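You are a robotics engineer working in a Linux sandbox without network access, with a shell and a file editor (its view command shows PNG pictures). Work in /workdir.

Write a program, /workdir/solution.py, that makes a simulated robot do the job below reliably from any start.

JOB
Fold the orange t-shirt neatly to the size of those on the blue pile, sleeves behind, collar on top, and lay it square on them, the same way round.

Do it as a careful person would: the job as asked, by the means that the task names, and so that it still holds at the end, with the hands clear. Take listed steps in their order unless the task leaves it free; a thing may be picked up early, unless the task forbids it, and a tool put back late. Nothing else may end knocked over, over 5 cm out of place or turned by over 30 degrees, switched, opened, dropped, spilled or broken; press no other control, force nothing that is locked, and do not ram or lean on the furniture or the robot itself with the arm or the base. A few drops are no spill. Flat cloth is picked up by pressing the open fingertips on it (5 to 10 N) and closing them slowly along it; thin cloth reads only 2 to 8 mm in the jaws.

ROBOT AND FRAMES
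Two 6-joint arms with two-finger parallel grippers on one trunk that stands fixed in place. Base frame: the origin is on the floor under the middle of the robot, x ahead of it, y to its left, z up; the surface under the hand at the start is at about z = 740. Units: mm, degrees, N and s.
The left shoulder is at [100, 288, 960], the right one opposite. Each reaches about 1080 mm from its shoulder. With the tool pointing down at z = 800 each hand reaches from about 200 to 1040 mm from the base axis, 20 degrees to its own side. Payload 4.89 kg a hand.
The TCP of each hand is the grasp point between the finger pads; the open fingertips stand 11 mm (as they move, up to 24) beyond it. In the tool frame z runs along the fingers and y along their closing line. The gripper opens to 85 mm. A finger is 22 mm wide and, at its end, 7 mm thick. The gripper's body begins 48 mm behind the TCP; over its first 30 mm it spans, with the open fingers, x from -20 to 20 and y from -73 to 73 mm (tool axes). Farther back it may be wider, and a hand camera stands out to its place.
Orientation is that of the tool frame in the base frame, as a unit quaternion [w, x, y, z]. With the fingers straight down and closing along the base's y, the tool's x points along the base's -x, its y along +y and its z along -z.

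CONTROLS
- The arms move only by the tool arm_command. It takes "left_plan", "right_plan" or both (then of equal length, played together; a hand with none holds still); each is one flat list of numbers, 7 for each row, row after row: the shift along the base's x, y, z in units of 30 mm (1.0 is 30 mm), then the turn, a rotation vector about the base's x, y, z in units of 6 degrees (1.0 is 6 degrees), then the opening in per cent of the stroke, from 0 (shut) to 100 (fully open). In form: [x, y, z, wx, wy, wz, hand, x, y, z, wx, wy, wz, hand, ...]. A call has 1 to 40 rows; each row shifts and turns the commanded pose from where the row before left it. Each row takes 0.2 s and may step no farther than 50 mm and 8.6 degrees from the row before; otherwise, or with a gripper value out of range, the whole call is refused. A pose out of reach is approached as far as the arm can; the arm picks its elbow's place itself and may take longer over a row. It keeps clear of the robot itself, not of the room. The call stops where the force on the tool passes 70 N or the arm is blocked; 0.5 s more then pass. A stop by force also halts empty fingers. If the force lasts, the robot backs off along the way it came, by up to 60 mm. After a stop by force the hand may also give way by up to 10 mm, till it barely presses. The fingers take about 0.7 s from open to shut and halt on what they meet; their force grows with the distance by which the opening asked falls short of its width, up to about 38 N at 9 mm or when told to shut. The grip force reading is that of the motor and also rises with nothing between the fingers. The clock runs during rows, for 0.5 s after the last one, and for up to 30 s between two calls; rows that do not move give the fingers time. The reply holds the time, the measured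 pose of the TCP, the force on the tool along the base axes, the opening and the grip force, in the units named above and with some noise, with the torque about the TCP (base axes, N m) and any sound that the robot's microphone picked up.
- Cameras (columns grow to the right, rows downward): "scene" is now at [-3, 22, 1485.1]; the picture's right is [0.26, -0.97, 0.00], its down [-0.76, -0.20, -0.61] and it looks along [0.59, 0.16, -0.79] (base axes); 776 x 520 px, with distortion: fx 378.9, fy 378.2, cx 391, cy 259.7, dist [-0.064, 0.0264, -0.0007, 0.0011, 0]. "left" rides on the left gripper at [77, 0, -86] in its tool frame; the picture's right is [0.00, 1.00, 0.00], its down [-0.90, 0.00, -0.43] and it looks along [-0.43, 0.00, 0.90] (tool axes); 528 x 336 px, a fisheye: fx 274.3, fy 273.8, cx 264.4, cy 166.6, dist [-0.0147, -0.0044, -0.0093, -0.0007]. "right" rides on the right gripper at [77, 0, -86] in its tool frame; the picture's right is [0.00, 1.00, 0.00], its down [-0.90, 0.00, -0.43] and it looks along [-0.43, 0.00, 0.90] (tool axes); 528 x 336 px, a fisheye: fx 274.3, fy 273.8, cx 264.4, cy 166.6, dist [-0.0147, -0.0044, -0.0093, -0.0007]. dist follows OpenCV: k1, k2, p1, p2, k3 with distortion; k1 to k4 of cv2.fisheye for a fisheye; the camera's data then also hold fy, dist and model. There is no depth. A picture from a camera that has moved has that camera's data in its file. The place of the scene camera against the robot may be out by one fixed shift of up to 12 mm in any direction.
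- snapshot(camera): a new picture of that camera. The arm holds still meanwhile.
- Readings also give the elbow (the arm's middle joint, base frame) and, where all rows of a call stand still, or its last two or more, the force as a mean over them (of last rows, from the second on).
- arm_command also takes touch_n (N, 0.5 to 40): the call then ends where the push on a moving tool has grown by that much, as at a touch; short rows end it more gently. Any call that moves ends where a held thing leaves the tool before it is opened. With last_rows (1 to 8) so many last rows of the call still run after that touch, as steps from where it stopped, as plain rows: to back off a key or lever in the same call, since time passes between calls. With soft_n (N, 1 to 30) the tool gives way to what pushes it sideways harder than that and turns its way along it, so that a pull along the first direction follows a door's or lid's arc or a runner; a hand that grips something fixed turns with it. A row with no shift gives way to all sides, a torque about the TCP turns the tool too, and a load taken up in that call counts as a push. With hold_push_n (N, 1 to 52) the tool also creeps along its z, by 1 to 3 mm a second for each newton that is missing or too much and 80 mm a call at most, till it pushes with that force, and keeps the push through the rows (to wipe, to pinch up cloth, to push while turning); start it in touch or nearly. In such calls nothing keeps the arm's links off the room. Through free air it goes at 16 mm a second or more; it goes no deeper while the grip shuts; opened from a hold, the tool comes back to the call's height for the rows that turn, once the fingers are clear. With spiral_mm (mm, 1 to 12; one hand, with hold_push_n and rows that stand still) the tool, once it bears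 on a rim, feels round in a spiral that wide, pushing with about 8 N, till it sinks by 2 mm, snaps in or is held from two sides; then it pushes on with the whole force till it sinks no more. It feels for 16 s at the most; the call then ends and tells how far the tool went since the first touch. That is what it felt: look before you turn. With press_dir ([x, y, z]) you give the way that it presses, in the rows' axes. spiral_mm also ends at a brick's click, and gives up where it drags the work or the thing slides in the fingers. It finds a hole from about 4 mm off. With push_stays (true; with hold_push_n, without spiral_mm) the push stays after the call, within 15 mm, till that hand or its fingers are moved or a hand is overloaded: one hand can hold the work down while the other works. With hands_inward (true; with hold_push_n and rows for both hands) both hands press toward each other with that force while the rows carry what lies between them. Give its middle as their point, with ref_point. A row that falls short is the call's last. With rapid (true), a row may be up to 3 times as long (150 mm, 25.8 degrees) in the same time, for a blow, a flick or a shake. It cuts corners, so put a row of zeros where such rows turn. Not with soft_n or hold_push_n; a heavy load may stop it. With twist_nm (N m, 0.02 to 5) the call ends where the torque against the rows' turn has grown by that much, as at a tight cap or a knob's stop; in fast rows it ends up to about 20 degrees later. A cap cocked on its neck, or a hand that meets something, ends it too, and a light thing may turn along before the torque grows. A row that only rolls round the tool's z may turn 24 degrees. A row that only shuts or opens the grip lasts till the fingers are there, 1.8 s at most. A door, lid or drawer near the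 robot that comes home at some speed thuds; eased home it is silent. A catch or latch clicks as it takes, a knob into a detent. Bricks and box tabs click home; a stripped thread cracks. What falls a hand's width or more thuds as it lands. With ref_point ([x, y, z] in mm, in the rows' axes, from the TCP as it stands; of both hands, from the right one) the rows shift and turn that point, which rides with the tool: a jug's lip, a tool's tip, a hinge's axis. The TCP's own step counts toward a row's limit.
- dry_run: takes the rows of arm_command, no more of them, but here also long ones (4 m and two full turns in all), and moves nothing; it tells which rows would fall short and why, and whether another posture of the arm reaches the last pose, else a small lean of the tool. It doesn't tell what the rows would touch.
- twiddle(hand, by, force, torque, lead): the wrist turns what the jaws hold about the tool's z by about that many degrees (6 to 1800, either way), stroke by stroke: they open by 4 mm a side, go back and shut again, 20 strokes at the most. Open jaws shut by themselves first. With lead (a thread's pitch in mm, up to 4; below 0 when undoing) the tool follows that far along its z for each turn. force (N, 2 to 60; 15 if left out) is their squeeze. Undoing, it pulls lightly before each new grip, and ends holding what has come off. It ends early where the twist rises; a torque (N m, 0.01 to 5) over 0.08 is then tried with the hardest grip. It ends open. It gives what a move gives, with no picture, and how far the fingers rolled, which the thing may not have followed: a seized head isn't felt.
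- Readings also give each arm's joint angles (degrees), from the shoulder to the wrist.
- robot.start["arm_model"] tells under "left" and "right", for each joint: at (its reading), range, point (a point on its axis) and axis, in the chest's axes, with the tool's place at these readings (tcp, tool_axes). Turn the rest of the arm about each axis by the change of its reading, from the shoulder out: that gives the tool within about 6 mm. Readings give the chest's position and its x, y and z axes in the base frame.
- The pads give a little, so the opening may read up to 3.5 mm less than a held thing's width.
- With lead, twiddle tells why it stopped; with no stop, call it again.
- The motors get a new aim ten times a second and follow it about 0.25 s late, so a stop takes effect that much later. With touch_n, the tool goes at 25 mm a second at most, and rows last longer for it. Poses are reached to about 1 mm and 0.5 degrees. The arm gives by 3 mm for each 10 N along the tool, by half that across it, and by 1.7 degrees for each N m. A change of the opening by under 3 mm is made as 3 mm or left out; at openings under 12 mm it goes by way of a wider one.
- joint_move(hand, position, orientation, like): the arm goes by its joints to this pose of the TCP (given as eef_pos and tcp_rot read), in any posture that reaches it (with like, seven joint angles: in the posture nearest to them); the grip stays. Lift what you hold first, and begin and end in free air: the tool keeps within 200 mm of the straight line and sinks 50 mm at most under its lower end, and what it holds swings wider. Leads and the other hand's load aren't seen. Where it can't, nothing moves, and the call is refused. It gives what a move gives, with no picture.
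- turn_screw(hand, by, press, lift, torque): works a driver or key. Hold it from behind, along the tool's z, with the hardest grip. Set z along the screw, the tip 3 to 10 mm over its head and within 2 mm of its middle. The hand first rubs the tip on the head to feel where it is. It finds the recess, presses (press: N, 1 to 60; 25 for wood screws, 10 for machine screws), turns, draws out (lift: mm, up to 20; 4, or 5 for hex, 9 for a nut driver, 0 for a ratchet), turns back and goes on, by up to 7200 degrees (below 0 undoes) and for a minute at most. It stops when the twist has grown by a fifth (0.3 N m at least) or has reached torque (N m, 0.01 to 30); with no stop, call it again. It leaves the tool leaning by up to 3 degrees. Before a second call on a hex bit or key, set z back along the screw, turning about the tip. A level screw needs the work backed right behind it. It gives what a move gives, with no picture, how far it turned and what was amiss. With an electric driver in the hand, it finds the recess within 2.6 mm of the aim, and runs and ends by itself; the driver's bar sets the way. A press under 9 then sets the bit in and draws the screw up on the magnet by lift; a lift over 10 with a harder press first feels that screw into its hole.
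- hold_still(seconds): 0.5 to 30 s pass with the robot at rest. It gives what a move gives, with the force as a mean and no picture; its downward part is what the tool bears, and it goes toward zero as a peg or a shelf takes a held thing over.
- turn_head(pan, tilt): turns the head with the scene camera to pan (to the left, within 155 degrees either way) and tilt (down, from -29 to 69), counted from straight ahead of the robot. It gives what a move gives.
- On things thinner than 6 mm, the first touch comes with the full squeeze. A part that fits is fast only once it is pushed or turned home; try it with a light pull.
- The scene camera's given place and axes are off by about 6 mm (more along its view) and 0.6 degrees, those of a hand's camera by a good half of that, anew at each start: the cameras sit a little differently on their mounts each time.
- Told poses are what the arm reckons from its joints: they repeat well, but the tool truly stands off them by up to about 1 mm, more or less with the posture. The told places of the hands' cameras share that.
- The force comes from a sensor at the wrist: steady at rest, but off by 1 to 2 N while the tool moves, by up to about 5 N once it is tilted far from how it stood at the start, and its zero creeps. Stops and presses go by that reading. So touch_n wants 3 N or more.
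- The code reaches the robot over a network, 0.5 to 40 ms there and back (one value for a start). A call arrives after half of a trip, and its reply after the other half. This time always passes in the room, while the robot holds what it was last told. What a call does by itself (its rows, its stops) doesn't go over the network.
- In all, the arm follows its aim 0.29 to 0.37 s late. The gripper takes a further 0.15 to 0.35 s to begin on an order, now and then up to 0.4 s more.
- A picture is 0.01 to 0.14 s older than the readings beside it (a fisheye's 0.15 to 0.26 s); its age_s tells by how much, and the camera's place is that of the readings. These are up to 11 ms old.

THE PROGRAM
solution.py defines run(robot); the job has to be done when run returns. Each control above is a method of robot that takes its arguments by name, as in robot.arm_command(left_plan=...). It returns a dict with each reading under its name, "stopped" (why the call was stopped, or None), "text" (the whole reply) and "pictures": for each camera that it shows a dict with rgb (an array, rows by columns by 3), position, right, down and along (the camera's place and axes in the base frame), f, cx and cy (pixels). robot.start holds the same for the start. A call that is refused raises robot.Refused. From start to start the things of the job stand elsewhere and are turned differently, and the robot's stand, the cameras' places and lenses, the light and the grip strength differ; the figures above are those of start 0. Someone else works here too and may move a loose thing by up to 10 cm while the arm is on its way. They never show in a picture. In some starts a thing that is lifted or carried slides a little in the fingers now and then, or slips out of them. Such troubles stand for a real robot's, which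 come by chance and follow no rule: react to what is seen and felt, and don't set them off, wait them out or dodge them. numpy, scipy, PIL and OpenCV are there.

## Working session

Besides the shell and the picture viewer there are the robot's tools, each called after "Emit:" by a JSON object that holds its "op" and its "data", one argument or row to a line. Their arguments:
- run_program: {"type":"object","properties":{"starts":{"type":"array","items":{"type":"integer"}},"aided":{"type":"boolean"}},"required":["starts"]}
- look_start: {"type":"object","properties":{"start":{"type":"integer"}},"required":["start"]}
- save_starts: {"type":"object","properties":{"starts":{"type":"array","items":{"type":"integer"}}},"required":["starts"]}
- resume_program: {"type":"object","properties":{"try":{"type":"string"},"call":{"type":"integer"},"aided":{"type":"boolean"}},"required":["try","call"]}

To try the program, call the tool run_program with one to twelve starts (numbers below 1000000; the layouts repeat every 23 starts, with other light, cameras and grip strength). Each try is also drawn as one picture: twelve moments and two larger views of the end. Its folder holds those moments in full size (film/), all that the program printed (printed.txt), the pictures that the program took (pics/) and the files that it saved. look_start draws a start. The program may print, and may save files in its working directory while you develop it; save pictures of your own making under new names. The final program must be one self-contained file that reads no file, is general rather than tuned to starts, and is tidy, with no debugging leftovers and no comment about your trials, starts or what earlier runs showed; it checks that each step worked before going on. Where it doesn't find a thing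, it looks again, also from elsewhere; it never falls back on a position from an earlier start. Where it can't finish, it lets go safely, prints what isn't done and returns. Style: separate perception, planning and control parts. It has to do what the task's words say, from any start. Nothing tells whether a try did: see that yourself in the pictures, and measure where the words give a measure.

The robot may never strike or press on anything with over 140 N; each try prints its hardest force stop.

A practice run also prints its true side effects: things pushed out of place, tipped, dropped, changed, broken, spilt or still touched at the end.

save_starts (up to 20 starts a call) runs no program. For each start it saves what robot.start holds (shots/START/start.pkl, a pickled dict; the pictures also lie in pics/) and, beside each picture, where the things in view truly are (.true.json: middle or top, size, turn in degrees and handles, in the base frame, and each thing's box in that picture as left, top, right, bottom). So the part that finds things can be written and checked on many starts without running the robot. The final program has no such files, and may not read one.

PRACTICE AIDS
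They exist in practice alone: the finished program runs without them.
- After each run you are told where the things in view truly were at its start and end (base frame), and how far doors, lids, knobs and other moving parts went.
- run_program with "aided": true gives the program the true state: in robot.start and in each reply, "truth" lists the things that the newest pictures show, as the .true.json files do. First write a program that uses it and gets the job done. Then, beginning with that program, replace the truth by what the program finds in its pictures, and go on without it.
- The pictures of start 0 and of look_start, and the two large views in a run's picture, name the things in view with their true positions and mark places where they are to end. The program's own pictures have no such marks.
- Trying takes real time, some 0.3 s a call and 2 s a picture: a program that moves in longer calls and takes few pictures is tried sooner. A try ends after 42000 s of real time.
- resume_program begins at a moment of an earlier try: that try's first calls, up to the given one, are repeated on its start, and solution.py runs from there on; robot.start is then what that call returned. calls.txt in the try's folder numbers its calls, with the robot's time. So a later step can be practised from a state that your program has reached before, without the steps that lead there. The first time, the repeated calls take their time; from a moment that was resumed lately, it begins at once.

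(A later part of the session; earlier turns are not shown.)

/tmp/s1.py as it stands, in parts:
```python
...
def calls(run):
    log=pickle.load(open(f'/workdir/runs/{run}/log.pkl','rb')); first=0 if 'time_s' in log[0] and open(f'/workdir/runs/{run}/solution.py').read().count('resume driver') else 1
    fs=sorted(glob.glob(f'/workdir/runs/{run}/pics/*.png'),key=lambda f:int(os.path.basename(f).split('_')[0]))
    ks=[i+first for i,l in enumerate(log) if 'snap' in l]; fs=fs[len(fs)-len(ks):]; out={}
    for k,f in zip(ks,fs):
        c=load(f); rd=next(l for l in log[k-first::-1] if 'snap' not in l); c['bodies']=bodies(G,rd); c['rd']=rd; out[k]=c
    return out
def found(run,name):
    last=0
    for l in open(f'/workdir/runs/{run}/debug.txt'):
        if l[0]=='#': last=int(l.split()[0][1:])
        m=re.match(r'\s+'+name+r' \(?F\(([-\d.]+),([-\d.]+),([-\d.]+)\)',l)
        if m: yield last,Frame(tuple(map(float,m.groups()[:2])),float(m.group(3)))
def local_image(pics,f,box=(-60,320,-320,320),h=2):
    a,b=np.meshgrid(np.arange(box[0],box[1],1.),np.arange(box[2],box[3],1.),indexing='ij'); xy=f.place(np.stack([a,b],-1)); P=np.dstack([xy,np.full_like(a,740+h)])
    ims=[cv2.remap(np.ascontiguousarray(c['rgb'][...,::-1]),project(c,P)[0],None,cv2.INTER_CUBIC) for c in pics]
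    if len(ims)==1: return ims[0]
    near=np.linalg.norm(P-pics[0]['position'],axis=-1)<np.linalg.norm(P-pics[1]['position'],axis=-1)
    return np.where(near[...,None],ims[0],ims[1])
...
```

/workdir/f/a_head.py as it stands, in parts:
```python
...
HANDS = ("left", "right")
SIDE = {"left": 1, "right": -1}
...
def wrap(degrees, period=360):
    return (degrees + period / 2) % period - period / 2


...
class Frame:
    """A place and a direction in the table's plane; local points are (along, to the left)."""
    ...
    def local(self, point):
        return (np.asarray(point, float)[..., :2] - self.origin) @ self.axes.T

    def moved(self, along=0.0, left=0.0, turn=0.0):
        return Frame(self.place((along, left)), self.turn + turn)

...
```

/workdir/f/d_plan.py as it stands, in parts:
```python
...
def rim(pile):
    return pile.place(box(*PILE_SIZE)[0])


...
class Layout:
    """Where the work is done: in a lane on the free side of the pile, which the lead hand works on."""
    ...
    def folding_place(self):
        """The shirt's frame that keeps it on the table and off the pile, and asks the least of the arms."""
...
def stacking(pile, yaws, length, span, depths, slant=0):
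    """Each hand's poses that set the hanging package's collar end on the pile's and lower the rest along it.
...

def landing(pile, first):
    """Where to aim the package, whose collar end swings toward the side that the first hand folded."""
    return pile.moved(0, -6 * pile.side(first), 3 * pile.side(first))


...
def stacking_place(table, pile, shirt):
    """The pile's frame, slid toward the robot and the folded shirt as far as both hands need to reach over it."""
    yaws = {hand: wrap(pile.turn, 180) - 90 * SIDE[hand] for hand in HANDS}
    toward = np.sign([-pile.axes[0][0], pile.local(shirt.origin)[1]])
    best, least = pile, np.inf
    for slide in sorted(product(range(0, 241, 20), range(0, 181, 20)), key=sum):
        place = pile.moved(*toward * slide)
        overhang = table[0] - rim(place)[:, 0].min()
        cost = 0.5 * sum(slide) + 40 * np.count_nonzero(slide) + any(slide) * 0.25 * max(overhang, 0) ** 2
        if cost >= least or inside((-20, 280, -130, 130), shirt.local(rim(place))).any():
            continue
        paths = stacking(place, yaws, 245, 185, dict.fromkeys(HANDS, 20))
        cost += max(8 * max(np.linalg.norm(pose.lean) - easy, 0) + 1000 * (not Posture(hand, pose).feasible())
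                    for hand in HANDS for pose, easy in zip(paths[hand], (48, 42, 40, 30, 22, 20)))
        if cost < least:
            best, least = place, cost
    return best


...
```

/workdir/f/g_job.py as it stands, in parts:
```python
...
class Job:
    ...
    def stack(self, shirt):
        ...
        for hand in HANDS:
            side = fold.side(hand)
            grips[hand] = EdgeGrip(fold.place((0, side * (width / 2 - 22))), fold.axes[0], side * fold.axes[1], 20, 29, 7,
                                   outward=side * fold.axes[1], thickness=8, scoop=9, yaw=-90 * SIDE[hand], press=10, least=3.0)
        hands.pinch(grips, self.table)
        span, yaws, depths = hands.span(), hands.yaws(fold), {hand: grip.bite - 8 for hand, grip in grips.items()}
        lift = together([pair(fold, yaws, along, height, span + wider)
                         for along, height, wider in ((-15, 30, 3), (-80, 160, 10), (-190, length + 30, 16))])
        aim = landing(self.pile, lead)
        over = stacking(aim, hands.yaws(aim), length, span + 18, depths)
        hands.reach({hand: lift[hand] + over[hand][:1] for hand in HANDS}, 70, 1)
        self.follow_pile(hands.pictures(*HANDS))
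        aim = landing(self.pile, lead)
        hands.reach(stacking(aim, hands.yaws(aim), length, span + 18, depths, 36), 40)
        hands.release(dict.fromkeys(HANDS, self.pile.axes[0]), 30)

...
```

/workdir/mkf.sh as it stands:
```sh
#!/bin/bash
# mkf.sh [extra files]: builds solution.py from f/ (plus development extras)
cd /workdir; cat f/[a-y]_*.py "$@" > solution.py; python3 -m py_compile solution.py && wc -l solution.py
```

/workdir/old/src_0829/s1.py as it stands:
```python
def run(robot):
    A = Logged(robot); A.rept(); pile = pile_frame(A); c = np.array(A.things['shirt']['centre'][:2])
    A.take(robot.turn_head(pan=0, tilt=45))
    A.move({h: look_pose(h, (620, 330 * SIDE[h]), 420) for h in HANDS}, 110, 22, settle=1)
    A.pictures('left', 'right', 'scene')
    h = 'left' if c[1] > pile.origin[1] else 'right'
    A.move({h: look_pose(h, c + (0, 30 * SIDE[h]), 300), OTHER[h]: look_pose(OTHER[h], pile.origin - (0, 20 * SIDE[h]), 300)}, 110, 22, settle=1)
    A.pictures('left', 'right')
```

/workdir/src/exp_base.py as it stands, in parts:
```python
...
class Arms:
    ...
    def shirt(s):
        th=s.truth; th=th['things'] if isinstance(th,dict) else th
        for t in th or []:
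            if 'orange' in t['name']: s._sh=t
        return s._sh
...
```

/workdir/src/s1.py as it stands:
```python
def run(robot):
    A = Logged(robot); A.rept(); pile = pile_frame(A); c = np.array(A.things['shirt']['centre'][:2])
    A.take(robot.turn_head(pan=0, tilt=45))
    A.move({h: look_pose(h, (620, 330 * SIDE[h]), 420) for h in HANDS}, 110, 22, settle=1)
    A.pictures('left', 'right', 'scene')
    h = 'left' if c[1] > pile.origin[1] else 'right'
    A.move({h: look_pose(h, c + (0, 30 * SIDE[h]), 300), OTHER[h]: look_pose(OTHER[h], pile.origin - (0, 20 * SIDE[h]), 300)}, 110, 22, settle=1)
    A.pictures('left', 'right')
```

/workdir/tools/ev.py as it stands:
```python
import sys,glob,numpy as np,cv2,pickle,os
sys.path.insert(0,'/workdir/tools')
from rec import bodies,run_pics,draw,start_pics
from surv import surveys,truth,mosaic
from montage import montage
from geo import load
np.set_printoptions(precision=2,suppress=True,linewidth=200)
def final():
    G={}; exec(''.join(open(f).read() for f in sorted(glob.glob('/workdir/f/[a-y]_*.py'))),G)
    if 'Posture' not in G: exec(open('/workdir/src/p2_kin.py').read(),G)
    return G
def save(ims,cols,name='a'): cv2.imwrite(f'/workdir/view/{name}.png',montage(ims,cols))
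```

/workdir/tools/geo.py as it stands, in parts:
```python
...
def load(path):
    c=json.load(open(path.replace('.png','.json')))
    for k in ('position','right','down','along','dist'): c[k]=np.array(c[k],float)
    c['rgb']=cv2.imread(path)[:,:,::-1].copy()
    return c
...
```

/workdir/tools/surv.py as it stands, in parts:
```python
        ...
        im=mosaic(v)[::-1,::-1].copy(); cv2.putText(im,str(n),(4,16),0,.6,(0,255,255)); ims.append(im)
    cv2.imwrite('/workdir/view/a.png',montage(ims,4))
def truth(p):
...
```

```bash
cd /workdir && python3 - <<'E'
def sub(path,a,b,n=1):
    s=open(path).read(); assert s.count(a)==n,(path,a,s.count(a)); open(path,'w').write(s.replace(a,b))
sub('f/d_plan.py','''def landing(pile, first):
    """Where to aim the package, whose collar end swings toward the side that the first hand folded."""
    return pile.moved(0, -6 * pile.side(first), 3 * pile.side(first))
''','''def landing(pile, shirt):
    """Where to aim the package, whose collar end lands a little toward the side that it comes from."""
    side = np.sign(pile.local(shirt.origin)[1])
    return pile.moved(0, -6 * side, 3 * side)
''')
sub('f/d_plan.py','paths = stacking(place, yaws,','paths = stacking(landing(place, shirt), yaws,')
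sub('f/g_job.py','landing(self.pile, lead)','landing(self.pile, shirt)',2)
E
./mkf.sh; for n in 4 7 8 11 18 19 20 21 22 9; do echo $n; done | EASY=1 timeout 550 xargs -P2 -I{} sh -c 'python3 tools/mock.py {} 2>&1 | tail -4' | grep -v measures; cat > /tmp/sp.py <<'E'
import sys,json,pickle; sys.path.insert(0,'/workdir/tools')
from ev import *
G=final(); globals().update({k:v for k,v in G.items() if k[0]!='_'})
TT=json.load(open('/workdir/tools/tables.json'))
for n in range(23):
    T=json.load(open(f'/workdir/shots/{n}/pics/000_scene.true.json'))['things']; p=max((t for t in T if 'folded' in t['name']),key=lambda t:t['centre'][2])
    pile=Frame(p['centre'],p['yaw']-90); L=Layout(TT[str(n)],pile); s=L.folding_place().moved(15); g=stacking_place(TT[str(n)],pile,s)
    paths=stacking(landing(g,s),{h:wrap(pile.turn,180)-90*SIDE[h] for h in HANDS},245,185,dict.fromkeys(HANDS,20))
    print(n,TT[str(n)],pile.origin.round(),round(pile.turn),'shirt',s.origin.round(),round(s.turn),'slide',pile.local(g.origin).round(),'overhang',round(TT[str(n)][0]-rim(g)[:,0].min()),'lean',[int(max(np.linalg.norm(paths[h][i].lean) for h in HANDS)) for i in range(6)])
E
python3 /tmp/sp.py
```

```text
1273 solution.py
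END 7 t135 awake90 pics29 along -189.0 82.0 across -94.0 116.0 neck [ 51. -56.] issues 0 pile moved [0. 5.]
END 4 t154 awake100 pics29 along -112.0 98.0 across -97.0 113.0 neck [-19. -40.] issues 0 pile moved [-1. -3.]
END 8 t137 awake92 pics29 along -96.0 130.0 across -114.0 108.0 neck [-70. -48.] issues 0 pile moved [-1.  0.]
END 11 t137 awake92 pics29 along -83.0 95.0 across -100.0 101.0 neck [-73.  37.] issues 0 pile moved [ 0. -2.]
END 18 t137 awake67 pics29 along -82.0 123.0 across -113.0 121.0 neck [-26.  51.] issues 0 pile moved [ 7. -1.]
END 19 t151 awake99 pics29 along -115.0 99.0 across -158.0 99.0 neck [ -56. -123.] issues 0 pile moved [-3.  2.]
END 20 t139 awake77 pics29 along -202.0 106.0 across -110.0 111.0 neck [-64.  66.] issues 0 pile moved [-2. -1.]
END 21 t136 awake68 pics29 along -111.0 127.0 across -120.0 117.0 neck [-58. -87.] issues 0 pile moved [-3. -0.]
END 22 t152 awake100 pics29 along -103.0 77.0 across -113.0 102.0 neck [-74.  81.] issues 0 pile moved [ 1. -1.]
END 9 t140 awake90 pics29 along -118.0 78.0 across -102.0 102.0 neck [-87. -47.] issues 0 pile moved [0. 2.]
0 [292, 1122, -557, 842] [ 503. -134.] -154 shirt [519. 334.] -20 slide [0. 0.] overhang -56 lean [0, 0, 0, 0, 0, 0]
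1 [447, 1247, -602, 797] [ 660. -137.] -161 shirt [551. 323.] -20 slide [0. 0.] overhang -64 lean [6, 0, 0, 0, 0, 0]
2 [497, 1307, -757, 647] [ 819. -331.] -154 shirt [582.  81.] -5 slide [  0. -40.] overhang -149 lean [45, 41, 24, 12, 5, 6]
3 [347, 1152, -507, 887] [650. -67.] -162 shirt [440. 354.] -10 slide [0. 0.] overhang -155 lean [3, 0, 0, 0, 0, 0]
4 [597, 1397, -752, 642] [ 853. -417.] -201 shirt [642.  11.] 0 slide [200. -80.] overhang 53 lean [57, 48, 21, 0, 0, 0]
5 [342, 1157, -707, 702] [ 562. -233.] -195 shirt [600. 164.] -10 slide [0. 0.] overhang -75 lean [21, 15, 0, 0, 0, 0]
6 [447, 1272, -797, 607] [ 649. -326.] -182 shirt [572.  71.] 0 slide [0. 0.] overhang -76 lean [42, 35, 15, 0, 0, 0]
7 [207, 1012, -667, 757] [719. 351.] -1 shirt [690. -44.] 180 slide [ -0. -60.] overhang -387 lean [0, 0, 3, 12, 15, 21]
8 [207, 997, -757, 647] [787. 313.] -1 shirt [690. -82.] 180 slide [-100.   -0.] overhang -356 lean [0, 0, 3, 12, 14, 18]
9 [497, 1332, -762, 642] [ 716. -324.] -180 shirt [582.  87.] -5 slide [ -0. -40.] overhang -97 lean [48, 39, 18, 0, 0, 0]
10 [202, 992, -852, 567] [744. 140.] 28 shirt [ 690. -297.] 185 slide [0. 0.] overhang -386 lean [0, 0, 0, 9, 15, 20]
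11 [397, 1207, -752, 652] [ 717. -384.] -177 shirt [582.  15.] 0 slide [ -0. -80.] overhang -189 lean [48, 41, 18, 0, 0, 0]
12 [247, 1067, -502, 897] [ 523. -186.] -165 shirt [540. 251.] -10 slide [0. 0.] overhang -131 lean [0, 0, 0, 0, 0, 0]
13 [397, 1212, -742, 667] [ 720. -325.] -182 shirt [582.  90.] -5 slide [40.  0.] overhang -157 lean [47, 42, 18, 0, 0, 0]
14 [297, 1112, -747, 657] [ 588. -324.] -162 shirt [580. 118.] -5 slide [0. 0.] overhang -143 lean [18, 11, 0, 0, 0, 0]
15 [197, 997, -857, 552] [ 522. -469.] -186 shirt [580.   0.] 0 slide [0. 0.] overhang -193 lean [51, 45, 24, 6, 0, 0]
16 [247, 1057, -712, 702] [ 592. -249.] -208 shirt [580. 184.] -10 slide [0. 0.] overhang -189 lean [33, 27, 3, 0, 0, 0]
17 [352, 1167, -707, 702] [ 606. -240.] -191 shirt [600. 170.] -10 slide [0. 0.] overhang -115 lean [27, 21, 0, 0, 0, 0]
18 [200, 997, -652, 752] [815. 337.] -5 shirt [690. -45.] 180 slide [-140.    0.] overhang -345 lean [6, 3, 5, 12, 14, 21]
19 [652, 1452, -657, 747] [ 838. -280.] -179 shirt [697. 115.] 0 slide [  40. -100.] overhang -20 lean [48, 41, 18, 0, 0, 0]
20 [257, 1047, -602, 807] [699. 477.] 17 shirt [690.   0.] 180 slide [-200.   -0.] overhang -104 lean [0, 0, 0, 9, 15, 18]
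21 [200, 1000, -700, 700] [842. 268.] 7 shirt [ 690. -119.] 185 slide [-120.   -0.] overhang -389 lean [0, 0, 0, 12, 15, 20]
22 [547, 1372, -607, 807] [ 775. -296.] -202 shirt [592. 133.] 0 slide [100. -40.] overhang 2 lean [48, 39, 15, 0, 0, 0]
```

```bash
cd /workdir && sed -i 's/(48, 42, 40, 30, 22, 20)/(55, 49, 40, 30, 22, 20)/' f/d_plan.py && python3 /tmp/sp.py | cut -d' ' -f1,6-
```

```text
0 [ 503. -134.] -154 shirt [519. 334.] -20 slide [0. 0.] overhang -56 lean [0, 0, 0, 0, 0, 0]
1 [ 660. -137.] -161 shirt [551. 323.] -20 slide [0. 0.] overhang -64 lean [6, 0, 0, 0, 0, 0]
2 [ 819. -331.] -154 shirt [582.  81.] -5 slide [0. 0.] overhang -167 lean [59, 54, 33, 21, 14, 12]
3 [650. -67.] -162 shirt [440. 354.] -10 slide [0. 0.] overhang -155 lean [3, 0, 0, 0, 0, 0]
4 [ 853. -417.] -201 shirt [642.  11.] 0 slide [200. -80.] overhang 53 lean [57, 48, 21, 0, 0, 0]
5 [ 562. -233.] -195 shirt [600. 164.] -10 slide [0. 0.] overhang -75 lean [21, 15, 0, 0, 0, 0]
6 [ 649. -326.] -182 shirt [572.  71.] 0 slide [0. 0.] overhang -76 lean [42, 35, 15, 0, 0, 0]
7 [719. 351.] -1 shirt [690. -44.] 180 slide [ -0. -60.] overhang -387 lean [0, 0, 3, 12, 15, 21]
8 [787. 313.] -1 shirt [690. -82.] 180 slide [-100.   -0.] overhang -356 lean [0, 0, 3, 12, 14, 18]
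9 [ 716. -324.] -180 shirt [582.  87.] -5 slide [0. 0.] overhang -97 lean [57, 48, 24, 3, 0, 0]
10 [744. 140.] 28 shirt [ 690. -297.] 185 slide [0. 0.] overhang -386 lean [0, 0, 0, 9, 15, 20]
11 [ 717. -384.] -177 shirt [582.  15.] 0 slide [  0. -60.] overhang -190 lean [50, 45, 21, 3, 0, 0]
12 [ 523. -186.] -165 shirt [540. 251.] -10 slide [0. 0.] overhang -131 lean [0, 0, 0, 0, 0, 0]
13 [ 720. -325.] -182 shirt [582.  90.] -5 slide [0. 0.] overhang -197 lean [60, 51, 24, 3, 0, 0]
14 [ 588. -324.] -162 shirt [580. 118.] -5 slide [0. 0.] overhang -143 lean [18, 11, 0, 0, 0, 0]
15 [ 522. -469.] -186 shirt [580.   0.] 0 slide [0. 0.] overhang -193 lean [51, 45, 24, 6, 0, 0]
16 [ 592. -249.] -208 shirt [580. 184.] -10 slide [0. 0.] overhang -189 lean [33, 27, 3, 0, 0, 0]
17 [ 606. -240.] -191 shirt [600. 170.] -10 slide [0. 0.] overhang -115 lean [27, 21, 0, 0, 0, 0]
18 [815. 337.] -5 shirt [690. -45.] 180 slide [-140.    0.] overhang -345 lean [6, 3, 5, 12, 14, 21]
19 [ 838. -280.] -179 shirt [697. 115.] 0 slide [   0. -140.] overhang -60 lean [54, 48, 21, 0, 0, 0]
20 [699. 477.] 17 shirt [690.   0.] 180 slide [-200.   -0.] overhang -104 lean [0, 0, 0, 9, 15, 18]
21 [842. 268.] 7 shirt [ 690. -119.] 185 slide [-120.   -0.] overhang -389 lean [0, 0, 0, 12, 15, 20]
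22 [ 775. -296.] -202 shirt [592. 133.] 0 slide [80.  0.] overhang -2 lean [59, 51, 21, 0, 0, 0]
```

```bash
cd /workdir && ./mkf.sh f/z_debug.py && (cd /workdir; EASY=1 python3 tools/mock.py 13 | tail -3; EASY=1 python3 tools/mock.py 20 | tail -3); ls runs/026_start65; head -5 runs/026_start65/calls.txt
```

```text
1346 solution.py
#93 The shirt measures 244 by 215 mm and lies within 0 mm of the pile's edges.
END 13 t125 awake69 pics29 along -60.0 96.0 across -106.0 107.0 neck [-52.  -1.] issues 0 pile moved [0. 0.]
#101 The shirt measures 244 by 215 mm and lies within 0 mm of the pile's edges.
END 20 t144 awake77 pics30 along -202.0 106.0 across -110.0 111.0 neck [-64.  66.] issues 0 pile moved [-2. -1.]
calls.txt
debug.txt
film
film.png
log.pkl
pics
printed.txt
solution.py
1 1.2 s turn_head
2 2.8 s arm_command
3 2.9 s snapshot
4 2.9 s snapshot
5 3.0 s snapshot
```

Emit:
{"op": "run_program", "data": {
  "starts": [59,43],
  "aided": true
}}

```text
start 59: the program ran to its end; ended at 172 s after 115 calls; force stops 0; side effects: none; picture: runs/027_start59/film.png
truly, at the start (base frame, mm): orange t-shirt middle [591.0, -59.0, 770.0], its own corners (two of the hem, then the upper outer ends) [[513.0, -41.0, 742.0], [581.0, -88.0, 745.0], [582.0, -145.0, 741.0], [533.0, 28.0, 741.0]], the middle of its top edge [691.0, -80.0, 749.0], 18% lying open; folded t-shirt middle [720.0, -325.0, 771.0], turned -92.0 degrees; folded t-shirt middle [718.0, -336.0, 750.0], turned -94.0 degrees
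truly, at the end (base frame, mm): orange t-shirt middle [687.0, -331.0, 791.0], its own corners (two of the hem, then the upper outer ends) [[815.0, -308.0, 786.0], [764.0, -398.0, 784.0], [691.0, -357.0, 789.0], [666.0, -277.0, 788.0]], the middle of its top edge [815.0, -352.0, 790.0], 29% lying open; folded t-shirt middle [711.0, -320.0, 771.0], turned -92.0 degrees; folded t-shirt middle [710.0, -331.0, 750.0], turned -95.0 degrees
#107 The shirt measures 244 by 235 mm and lies within 19 mm of the pile's edges.

start 43: the program ran to its end; ended at 162 s after 109 calls; force stops 0; side effects: none; picture: runs/027_start43/film.png
truly, at the start (base frame, mm): orange t-shirt middle [757.0, 75.0, 770.0], its own corners (two of the hem, then the upper outer ends) [[830.0, 42.0, 742.0], [772.0, 102.0, 745.0], [783.0, 158.0, 741.0], [796.0, -22.0, 741.0]], the middle of its top edge [663.0, 116.0, 749.0], 18% lying open; folded t-shirt middle [699.0, 477.0, 771.0], turned 107.0 degrees; folded t-shirt middle [697.0, 479.0, 750.0], turned 104.0 degrees
truly, at the end (base frame, mm): orange t-shirt middle [712.0, 493.0, 793.0], its own corners (two of the hem, then the upper outer ends) [[627.0, 418.0, 783.0], [614.0, 510.0, 786.0], [645.0, 526.0, 783.0], [712.0, 501.0, 782.0]], the middle of its top edge [592.0, 444.0, 786.0], 29% lying open; folded t-shirt middle [696.0, 480.0, 771.0], turned 109.0 degrees; folded t-shirt middle [686.0, 482.0, 750.0], turned 107.0 degrees
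#101 The shirt measures 236 by 223 mm and lies within 12 mm of the pile's edges.
```

View /workdir/runs/027_start59/film.png

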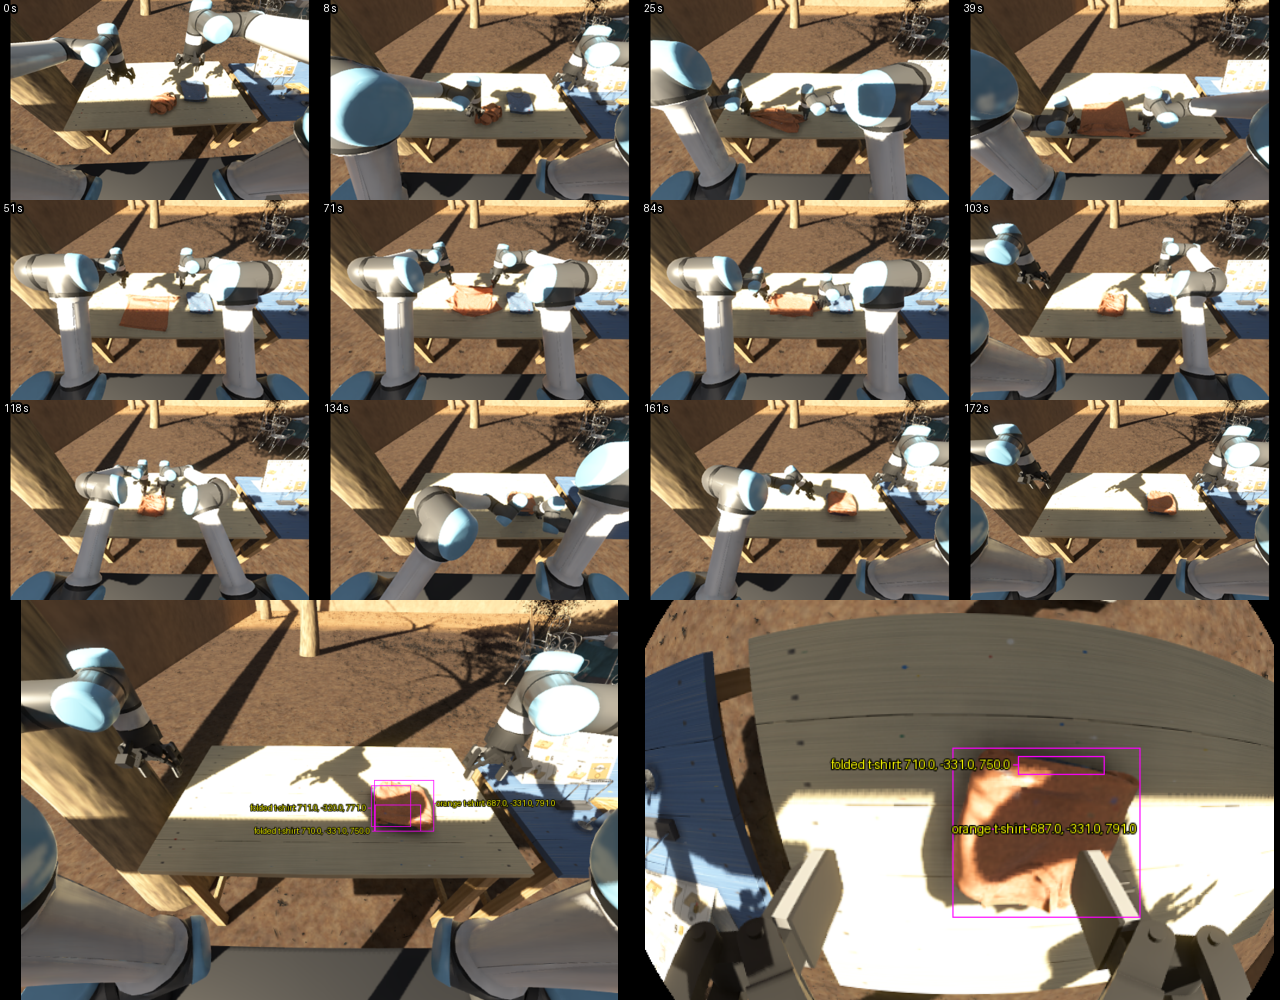

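View /workdir/runs/027_start43/film.png

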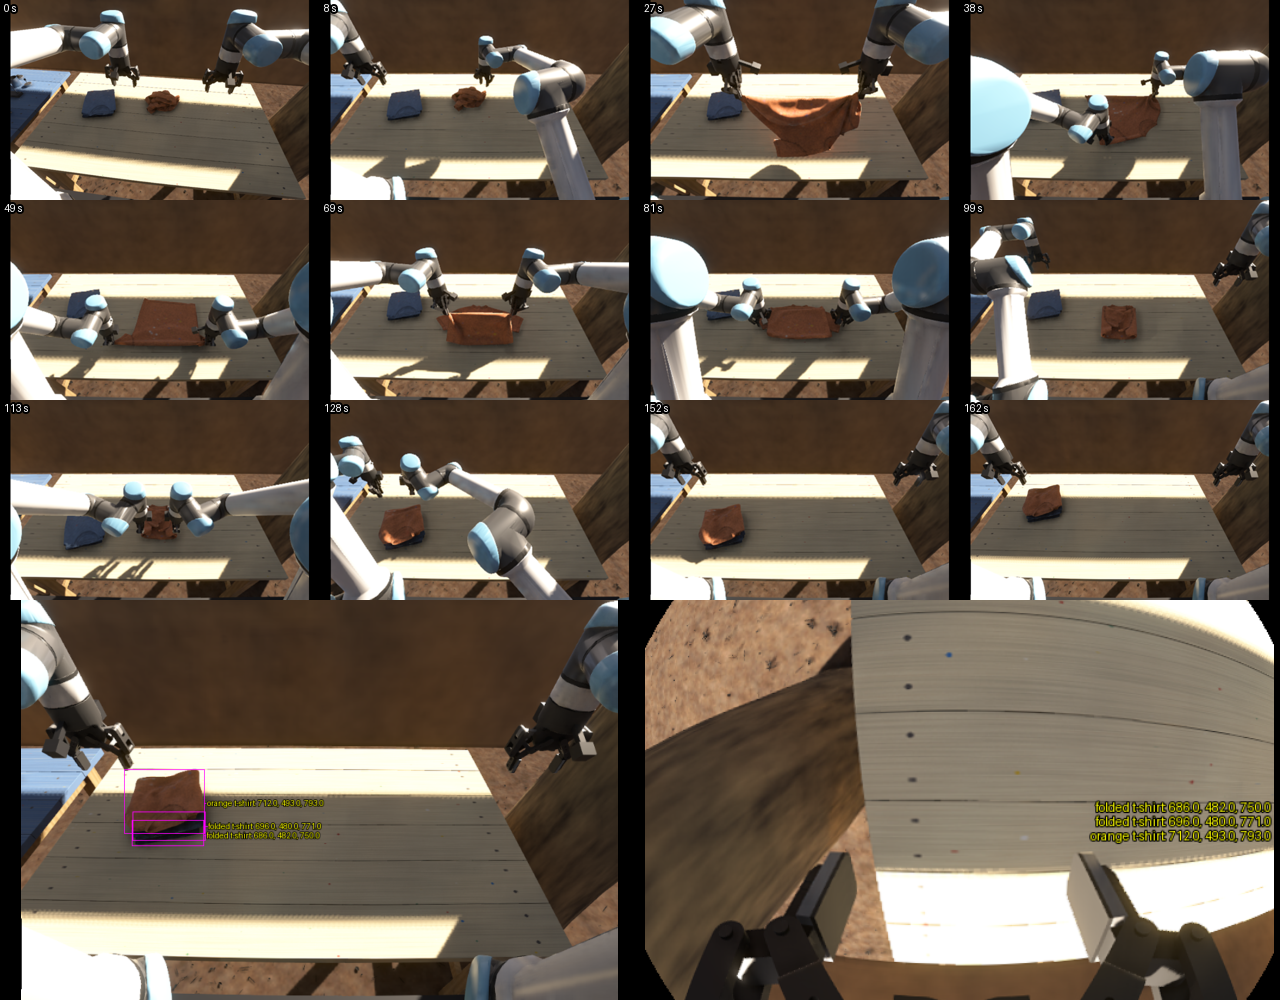

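```bash
cd /workdir; for r in 027_start59 027_start43; do echo == $r; cut -c1-175 runs/$r/debug.txt | sed -n '/take_cuffs/,$p'; done
```

```text
== 027_start59
#54 take_cuffs/look t79.6 W1358  | [729,212,1066] y-0 l13 F[0.1,0.3,-0.1] w84.8 | [710,-68,1070] y-0 l10 F[-0.7,0.6,0.6] w84.8
      truth [[590,248,742],[573,-94,754],[648,-174,744],[739,299,748]] neck [574.0, 93.0, 742.0] top 774.0
      find_halved (F(572,83,-5.9),0.487)
      find_cuff ([752.4,319.7],[0.6,0.8])
      find_cuff ([671.3,-174.4],[0.4,-0.9])
#57 take_cuffs/pinch t82.2 W1366  | [747,313,822] y-37 l0 F[0.2,0.1,-0.3] w30.7 | [668,-168,822] y25 l0 F[-0.2,-0.1,0.2] w31.4
      aim [747.3,312.9] [-3.6,-4.8]
      aim [667.7,-166.7] [-0.8,1.8]
#60 take_cuffs/pinch t84.0 W1382  | [744,308,743] y-37 l0 F[-0.7,0.8,3.7] w31.4 | [666,-164,743] y25 l0 F[-0.1,-0.6,3.1] w31.4
#61 take_cuffs/pinch t85.5 W1417  | [744,307,743] y-37 l0 F[-0.3,-0.6,5.8] w2.0 | [667,-164,744] y25 l0 F[-0.7,1.1,6.4] w2.3
#62 fold_sides t88.2 W1488  | [707,35,754] y25 l0 F[0.6,-0.1,-0.5] w2.0 | [667,-164,744] y25 l1 F[0.0,1.2,6.6] w2.3
#63 fold_sides/release t90.4 W1537  | [730,-13,864] y25 l0 F[0.4,0.3,-1.0] w24.1 | [667,-164,744] y25 l0 F[0.3,0.6,6.4] w2.3
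#64 fold_sides t93.0 W1583  | [772,498,1036] y0 l13 F[0.2,0.4,0.6] w85.1 | [667,-164,743] y25 l0 F[-1.5,-0.7,8.7] w2.3
#65 fold_sides t96.3 W1650  | [772,497,1036] y0 l13 F[0.1,0.8,0.5] w85.1 | [686,100,763] y-37 l18 F[-0.5,0.1,0.9] w2.3
#66 fold_sides/release t98.5 W1692  | [772,497,1036] y-0 l13 F[-0.2,0.1,0.1] w85.1 | [716,142,873] y-37 l14 F[0.5,0.0,-0.2] w24.4
#67 measure_pile/look t100.4 W1696  | [772,497,1035] y0 l13 F[-0.2,1.2,0.6] w85.1 | [751,-330,1036] y0 l13 F[0.2,0.5,0.7] w84.8
      truth [[584,152,757],[589,4,756],[681,107,763],[724,75,751]] neck [577.0, 91.0, 742.0] top 798.0
      measure_pile F(714,-331,175.9)
      stacking_place F(694,-330,175.9)
#69 stack/slide_pile t103.3 W1702  | [519,451,1061] y0 l0 F[0.8,-0.3,-0.3] w85.1 | [875,-343,896] y-4 l11 F[-0.6,0.5,1.0] w84.8
#70 stack/slide_pile t106.3 W1708  | [519,451,1061] y0 l0 F[0.5,0.0,-0.4] w85.1 | [875,-343,737] y-4 l14 F[-0.5,-0.2,0.6] w84.8
#71 stack/slide_pile t108.4 W1713  | [519,451,1061] y0 l0 F[0.3,-0.3,-0.4] w85.1 | [824,-339,737] y-4 l21 F[0.3,0.3,0.8] w85.1
#72 stack/slide_pile t109.9 W1716  | [519,451,1061] y0 l0 F[0.5,-0.2,-0.2] w85.1 | [864,-342,897] y-4 l12 F[-0.6,0.1,0.9] w84.8
#73 measure_pile/look t111.2 W1719  | [519,451,1061] y0 l0 F[0.6,1.0,0.0] w85.1 | [730,-329,1037] y-0 l13 F[-0.6,0.7,0.5] w84.8
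      measure_pile F(696,-326,175.1)
#75 stack t113.1 W1724  | [729,70,1036] y-0 l13 F[0.3,0.4,0.2] w85.1 | [732,-327,1036] y-0 l13 F[-0.8,-0.5,0.5] w84.8
      measure_folded (F(693,75,-5.9),[246.8,216.6],25.1)
#78 stack/pinch t115.2 W1730  | [813,150,826] y-96 l9 F[-0.1,-0.1,-0.3] w36.0 | [795,-23,826] y84 l9 F[0.2,0.2,1.4] w36.0
      aim [813.2,149.0] [0.0,0.0]
      aim [795.5,-22.7] [3.6,5.7]
#81 stack/pinch t117.9 W1776  | [813,149,747] y-96 l9 F[0.1,-0.2,2.5] w36.0 | [799,-17,746] y84 l9 F[-0.2,0.0,3.6] w36.3
#82 stack/pinch t119.5 W1820  | [813,149,748] y-96 l9 F[-0.3,-0.1,7.0] w3.6 | [800,-17,748] y84 l9 F[1.2,0.2,9.2] w2.6
#83 stack/pinch t122.1 W1887  | [813,149,748] y-96 l9 F[-0.5,0.1,6.8] w3.6 | [799,-17,803] y84 l9 F[0.0,-0.1,1.0] w29.7
#84 stack/pinch t123.2 W1911  | [813,149,748] y-96 l9 F[-0.5,0.0,6.6] w3.6 | [796,-17,827] y84 l9 F[0.1,-0.3,0.3] w44.6
      truth [[593,153,756],[597,3,756],[688,103,761],[731,73,751]] neck [585.0, 92.0, 742.0] top 786.0
      aim [795.2,-16.6] [2.5,-5.3]
#86 stack/pinch t124.9 W1951  | [813,149,748] y-96 l9 F[-0.6,0.4,7.1] w3.6 | [798,-22,746] y84 l9 F[-0.6,-0.3,1.8] w44.9
#87 stack/pinch t126.4 W2000  | [813,149,748] y-96 l9 F[-0.6,-0.2,6.6] w3.6 | [798,-21,748] y84 l9 F[-0.8,0.4,9.5] w5.3
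#88 stack t130.4 W2107  | [862,-261,1045] y-98 l57 F[1.7,0.2,-3.3] w3.6 | [837,-448,1036] y82 l0 F[0.4,1.4,0.5] w5.0
      truth [[843,-318,822],[826,-399,833],[810,-343,915],[827,-346,943]] neck [855.0, -353.0, 810.0] top 1060.0
      truth [[843,-317,822],[827,-399,833],[810,-343,914],[827,-346,943]] neck [855.0, -353.0, 809.0] top 1059.0
#91 stack t134.1 W2202  | [598,-224,796] y-98 l31 F[1.6,-1.4,-1.1] w3.6 | [579,-411,796] y82 l30 F[1.9,0.5,1.8] w5.0
#92 stack/release t136.8 W2262  | [556,-219,905] y-98 l30 F[0.8,0.2,-2.2] w23.8 | [537,-408,904] y82 l30 F[0.7,0.0,-0.3] w24.1
#93 smooth t141.0 W2270  | [520,449,1060] y0 l0 F[0.2,-0.8,-0.1] w23.8 | [759,-357,883] y-5 l0 F[-0.4,-0.4,0.3] w85.1
#94 smooth t143.2 W2301  | [520,449,1060] y0 l0 F[0.1,-0.1,0.1] w23.8 | [759,-356,782] y-5 l0 F[-0.2,-0.1,1.1] w85.1
#95 smooth t144.0 W2319  | [520,449,1060] y0 l0 F[0.0,-0.2,0.0] w23.8 | [759,-357,836] y-5 l0 F[-0.2,-0.4,-0.2] w85.1
#96 smooth t145.5 W2332  | [520,449,1060] y0 l0 F[-0.4,0.1,0.0] w23.8 | [763,-306,782] y-5 l0 F[0.0,-0.1,1.4] w85.1
#97 smooth t146.4 W2348  | [520,449,1060] y0 l0 F[0.2,0.7,-0.8] w23.8 | [763,-308,837] y-5 l0 F[-0.1,0.2,0.3] w85.1
#98 smooth t147.9 W2363  | [520,449,1060] y0 l0 F[0.4,0.4,-0.6] w23.8 | [698,-301,783] y-5 l0 F[-0.1,-0.6,2.9] w85.1
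#99 smooth t148.8 W2379  | [520,449,1060] y0 l0 F[-0.2,-0.4,-0.4] w23.8 | [699,-301,836] y-5 l0 F[0.0,0.1,-0.2] w85.1
#100 smooth t150.2 W2390  | [520,449,1060] y0 l0 F[-0.1,0.0,-0.4] w23.8 | [695,-351,782] y-5 l0 F[-0.1,-0.2,1.5] w85.1
#101 smooth t151.1 W2404  | [520,449,1060] y0 l0 F[0.3,-0.1,-0.9] w23.8 | [694,-351,837] y-5 l0 F[-0.3,-0.1,0.3] w85.1
#102 smooth t152.6 W2414  | [520,449,1060] y0 l0 F[0.7,-0.1,-0.8] w23.8 | [633,-346,782] y-5 l0 F[0.3,0.2,0.9] w85.1
#103 smooth t153.7 W2428  | [520,449,1060] y0 l0 F[0.9,0.4,-0.6] w23.8 | [633,-346,837] y-5 l0 F[0.4,0.0,-0.5] w85.1
#104 smooth t155.1 W2438  | [520,450,1060] y0 l0 F[0.5,0.3,-0.6] w23.8 | [637,-295,783] y-5 l0 F[0.1,0.1,5.2] w85.5
#105 smooth t156.2 W2455  | [520,449,1060] y0 l0 F[0.8,0.3,0.1] w23.8 | [636,-296,836] y-5 l0 F[0.6,-0.2,-0.2] w85.1
#106 inspect/look t157.7 W2458  | [520,449,1060] y0 l0 F[-0.3,0.4,0.0] w23.8 | [732,-327,1076] y0 l13 F[0.3,0.0,1.1] w85.1
      truth [[806,-311,786],[754,-400,784],[682,-358,789],[658,-278,788]] neck [806.0, -355.0, 790.0] top 814.0
      measure_folded (F(685,-334,175.1),[244.0,234.9],8.79)
>>> The shirt measures 244 by 235 mm and lies within 19 mm of the pile's edges.
#108 inspect2/sideview t161.1 W2464  | [696,-111,840] y-90 l38 F[-0.1,2.3,-0.4] w85.1 | [520,-449,1060] y0 l0 F[0.2,0.1,0.4] w85.1
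#110 inspect2/sideview t163.6 W2470  | [520,450,1060] y-0 l1 F[-0.1,0.8,-0.3] w85.1 | [520,-449,1060] y0 l0 F[-0.1,0.3,0.4] w85.1
#111 leave/slide_pile t165.1 W2472  | [520,451,1060] y0 l1 F[0.3,-0.4,0.2] w85.1 | [535,-314,898] y-5 l21 F[0.3,-0.3,0.1] w85.1
#112 leave/slide_pile t167.2 W2475  | [521,451,1060] y0 l1 F[0.2,0.3,0.0] w85.1 | [537,-312,737] y-5 l21 F[0.2,0.1,0.4] w85.1
#113 leave/slide_pile t169.2 W2495  | [520,451,1060] y0 l1 F[0.4,0.1,0.0] w85.1 | [584,-316,737] y-5 l21 F[-0.8,-0.5,0.0] w85.1
#114 leave/slide_pile t170.8 W2505  | [520,450,1060] y0 l1 F[0.1,0.3,-0.7] w85.1 | [544,-313,897] y-5 l21 F[0.3,-0.2,-0.4] w85.1
#115 leave t172.0 W2509  | [520,450,1060] y0 l0 F[0.7,0.5,-0.1] w85.1 | [520,-450,1060] y0 l0 F[0.1,0.2,0.0] w85.1
== 027_start43
#53 take_cuffs/look t76.6 W1194  | [612,147,1066] y-0 l13 F[0.1,0.1,0.2] w84.8 | [612,-122,1067] y-0 l13 F[-0.1,-0.4,-0.9] w85.2
      truth [[689,-141,742],[671,188,752],[607,261,742],[597,-250,741]] neck [700.0, 0.0, 745.0] top 773.0
      find_halved (F(702,4,-179.7),0.769)
      find_cuff ([545.7,223.4],[-0.5,0.9])
      find_cuff ([548.2,-237.5],[-0.4,-0.9])
#56 take_cuffs/pinch t79.0 W1201  | [550,216,823] y31 l0 F[0.2,-0.7,-0.4] w31.2 | [551,-230,822] y-26 l0 F[-0.8,0.4,-0.5] w30.8
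      aim [550.1,216.1] [0.5,-0.9]
      aim [551.9,-229.9] [0.0,0.0]
#59 take_cuffs/pinch t80.7 W1214  | [551,215,742] y31 l0 F[-0.6,0.1,3.4] w31.2 | [553,-230,742] y-26 l0 F[-1.3,-0.1,1.4] w30.8
#60 take_cuffs/pinch t82.1 W1244  | [551,215,743] y31 l0 F[0.1,-1.9,6.3] w3.2 | [553,-230,743] y-26 l0 F[-0.7,0.4,4.9] w3.2
#61 fold_sides t84.5 W1302  | [551,215,743] y31 l0 F[0.5,-2.9,6.9] w3.2 | [557,29,754] y27 l0 F[-0.8,-0.5,0.2] w3.2
#62 fold_sides/release t86.9 W1356  | [551,215,743] y31 l0 F[0.4,-1.0,7.1] w3.2 | [534,74,864] y27 l0 F[-0.7,0.4,-0.6] w24.0
#63 fold_sides t88.7 W1391  | [551,215,743] y31 l0 F[0.3,0.6,5.9] w3.2 | [620,-427,1037] y0 l13 F[-0.9,0.2,-0.8] w85.2
#64 fold_sides t91.7 W1471  | [560,-3,763] y-30 l33 F[0.6,0.4,-0.7] w3.2 | [620,-426,1037] y0 l13 F[0.0,-0.3,-1.0] w85.2
#65 fold_sides/release t93.9 W1517  | [533,-47,872] y-30 l33 F[0.8,0.4,-1.2] w24.0 | [620,-426,1037] y0 l13 F[-0.5,-0.2,-0.9] w85.2
#66 measure_pile/look t96.0 W1527  | [734,474,1037] y-0 l13 F[0.3,-0.1,-0.5] w85.2 | [620,-426,1037] y0 l13 F[0.0,-0.3,-1.7] w85.2
      truth [[679,-41,770],[670,71,751],[604,-32,779],[585,45,758]] neck [698.0, 1.0, 742.0] top 785.0
      measure_pile F(700,474,15.2)
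      stacking_place F(507,422,15.2)
#68 stack/slide_pile t99.0 W1535  | [856,515,896] y15 l14 F[0.1,0.6,0.5] w85.2 | [521,-450,1059] y0 l0 F[-0.8,0.2,-1.1] w85.2
#69 stack/slide_pile t101.0 W1539  | [856,516,736] y15 l14 F[0.7,0.5,0.5] w85.2 | [521,-450,1059] y0 l0 F[-0.4,-0.3,-0.6] w85.2
#70 stack/slide_pile t105.0 W1553  | [634,457,739] y15 l21 F[3.3,0.6,3.9] w86.0 | [521,-449,1059] y0 l0 F[-0.5,0.2,-0.8] w85.2
#71 stack/slide_pile t106.5 W1557  | [672,467,898] y15 l21 F[0.4,0.3,-0.4] w85.2 | [521,-449,1059] y0 l0 F[-0.8,0.2,-0.3] w85.2
#72 measure_pile/look t107.8 W1560  | [543,421,1036] y0 l13 F[0.8,0.2,0.3] w85.2 | [521,-449,1059] y0 l0 F[-0.9,0.1,-1.1] w85.2
      measure_pile F(513,417,19.3)
#74 stack t109.9 W1565  | [548,417,1037] y0 l13 F[0.3,0.8,-0.1] w85.2 | [615,3,1037] y-0 l13 F[-0.9,-0.6,-1.3] w85.2
      measure_folded (F(577,7,-179.7),[237.7,206.1],10.8)
#77 stack/pinch t113.0 W1572  | [469,88,827] y-90 l9 F[0.2,0.0,-1.0] w36.4 | [470,-74,826] y90 l9 F[-1.7,0.3,-0.4] w36.4
      aim [468.3,87.4] [-0.9,-10.0]
      aim [469.2,-74.7] [-3.0,4.0]
#80 stack/pinch t115.0 W1602  | [467,77,747] y-90 l9 F[0.3,-0.2,2.1] w36.8 | [466,-71,747] y90 l9 F[-1.5,-0.8,2.0] w36.4
#81 stack/pinch t116.3 W1648  | [469,76,749] y-90 l10 F[1.4,0.2,10.6] w5.2 | [467,-70,748] y90 l9 F[1.4,0.2,7.6] w3.6
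#82 stack t120.0 W1742  | [342,460,1035] y-73 l1 F[1.4,-2.2,-1.0] w4.4 | [388,301,1036] y106 l1 F[-1.6,1.0,-0.4] w3.6
      truth [[423,353,822],[374,439,830],[386,424,869],[374,413,918]] neck [386.0, 379.0, 802.0] top 1050.0
      truth [[422,353,822],[370,436,830],[385,422,869],[374,412,919]] neck [383.0, 378.0, 802.0] top 1050.0
#85 stack t123.7 W1852  | [591,533,794] y-74 l0 F[-3.3,-4.3,7.1] w4.4 | [637,374,795] y106 l21 F[-5.5,0.4,7.2] w3.6
#86 stack/release t127.6 W1948  | [632,547,901] y-74 l0 F[0.5,-0.9,-1.1] w24.4 | [678,388,901] y106 l33 F[-1.3,-0.8,-0.4] w23.6
#87 smooth t132.0 W1955  | [444,419,882] y19 l0 F[-0.3,0.8,-0.3] w85.2 | [520,-451,1061] y0 l0 F[-1.2,-0.1,-1.2] w23.6
#88 smooth t133.3 W1968  | [444,420,782] y19 l0 F[0.5,0.3,-0.2] w85.2 | [520,-451,1061] y0 l0 F[-0.8,-0.6,-1.0] w23.6
#89 smooth t134.1 W1984  | [444,419,837] y19 l0 F[-0.1,-0.8,-0.5] w85.2 | [520,-451,1061] y0 l0 F[-1.3,-0.2,-0.8] w23.6
#90 smooth t135.5 W1997  | [460,372,782] y19 l0 F[0.2,0.1,-0.2] w85.2 | [520,-451,1061] y0 l0 F[-2.0,-0.5,-0.1] w23.6
#91 smooth t136.3 W2015  | [460,372,837] y19 l1 F[-0.1,-0.7,-0.1] w85.2 | [520,-451,1060] y0 l0 F[-1.7,-0.3,-0.7] w23.6
#92 smooth t137.8 W2032  | [521,394,782] y19 l0 F[0.0,0.1,0.3] w85.2 | [520,-451,1061] y0 l0 F[-0.8,-0.4,-0.3] w23.6
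#93 smooth t138.7 W2048  | [522,393,837] y19 l0 F[0.7,-0.5,-0.3] w85.2 | [520,-451,1061] y0 l0 F[-1.0,-0.1,-0.5] w23.6
#94 smooth t140.1 W2064  | [505,442,782] y19 l0 F[0.6,-0.4,1.6] w85.2 | [520,-451,1061] y0 l0 F[-0.7,-0.4,0.0] w23.6
#95 smooth t140.9 W2082  | [505,441,836] y19 l0 F[0.6,0.2,-0.8] w85.2 | [520,-451,1060] y0 l0 F[-0.8,-0.3,-0.3] w23.6
#96 smooth t142.3 W2099  | [564,461,784] y19 l0 F[0.2,-0.4,1.3] w85.2 | [520,-451,1061] y0 l0 F[-1.1,-0.6,-0.4] w23.6
#97 smooth t143.2 W2117  | [563,461,836] y19 l0 F[-0.3,-0.1,-1.0] w85.2 | [520,-451,1060] y0 l0 F[-0.6,-0.5,-0.3] w23.6
#98 smooth t144.6 W2136  | [581,413,783] y19 l0 F[0.3,-0.1,0.9] w85.2 | [520,-451,1061] y0 l0 F[-0.5,-0.1,-0.8] w23.6
#99 smooth t145.4 W2153  | [580,415,837] y19 l0 F[0.5,0.1,-0.8] w85.2 | [520,-451,1061] y0 l0 F[-1.2,0.1,-1.0] w23.6
#100 inspect/look t146.8 W2158  | [549,417,1076] y0 l13 F[0.4,-0.3,-0.4] w85.2 | [520,-451,1061] y0 l0 F[-1.2,-0.5,-0.7] w23.6
      truth [[447,356,783],[431,448,786],[462,465,783],[530,442,782]] neck [412.0, 382.0, 786.0] top 818.0
      measure_folded (F(520,423,19.3),[235.9,222.7],9.83)
>>> The shirt measures 236 by 223 mm and lies within 12 mm of the pile's edges.
#102 inspect2/sideview t149.7 W2166  | [521,450,1060] y0 l0 F[0.6,-0.6,-0.6] w85.2 | [513,203,840] y90 l38 F[-1.1,-1.0,-2.0] w85.2
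#104 inspect2/sideview t152.2 W2172  | [520,450,1060] y0 l0 F[0.3,-0.5,-0.4] w85.2 | [520,-449,1061] y0 l1 F[-1.3,0.4,-0.6] w85.2
#105 leave/slide_pile t153.6 W2175  | [361,364,895] y19 l14 F[1.0,-0.1,-0.4] w85.2 | [521,-451,1059] y0 l0 F[-1.0,-0.3,-1.1] w85.2
#106 leave/slide_pile t155.6 W2179  | [362,364,737] y19 l14 F[-0.2,-0.4,0.9] w85.2 | [521,-451,1059] y0 l0 F[-1.6,-0.4,-1.0] w85.2
#107 leave/slide_pile t159.6 W2254  | [574,439,738] y19 l21 F[-0.1,-0.6,-0.9] w85.2 | [521,-451,1059] y0 l0 F[-1.5,-0.2,-0.9] w85.2
#108 leave/slide_pile t161.0 W2260  | [536,425,897] y19 l21 F[0.5,-1.0,-1.7] w85.2 | [521,-451,1059] y0 l0 F[-1.4,0.2,-0.8] w85.2
#109 leave t162.2 W2263  | [520,450,1061] y0 l0 F[0.8,0.3,-0.5] w85.2 | [519,-449,1060] y0 l0 F[-0.5,-0.4,-0.6] w85.2
```

```bash
cd /tmp && cat > s9.py <<'E'
from s1 import *
rows=[]
def lines(run): return open(f'/workdir/runs/{run}/debug.txt').read().split('\n')
def rect(im,k,m,col): cv2.rectangle(im,(int(k*(160-107.5-m)),int(k*(170-122-m))),(int(k*(160+107.5+m)),int(k*(170+122+m))),col,1)
for run in sys.argv[1:]:
    C=calls(run); ims=[]; k=1.4
    kk,f=list(found(run,'find_halved'))[-1]; im=local_image([C[kk+1],C[kk+2]],f,(-70,390,-310,310)); im=cv2.resize(im,(641,476)); cv2.putText(im,run,(4,14),0,.5,(255,0,0)); ims.append(im)
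    M=list(found(run,'measure_folded')); pile=list(found(run,'measure_pile'))[-1][1]
    for (kk,f),h in ((M[-2],12),((M[-1][0],pile),55)):
        im=cv2.resize(local_image([C[kk+1]],f,(-170,170,-160,160),h),None,fx=k,fy=k,interpolation=cv2.INTER_CUBIC); rect(im,k,0,(255,0,0))
        if h>20: rect(im,k,15,(0,200,0))
        ims.append(im)
    ims.append(cv2.resize(C[max(C)]['rgb'][20:320,100:428,::-1],(520,476),interpolation=cv2.INTER_CUBIC))
    rows.append(np.hstack(ims))
cv2.imwrite('/workdir/view/a.png',np.vstack(rows))
E
python3 s9.py 027_start59 027_start43
```

```text
(no output)
```

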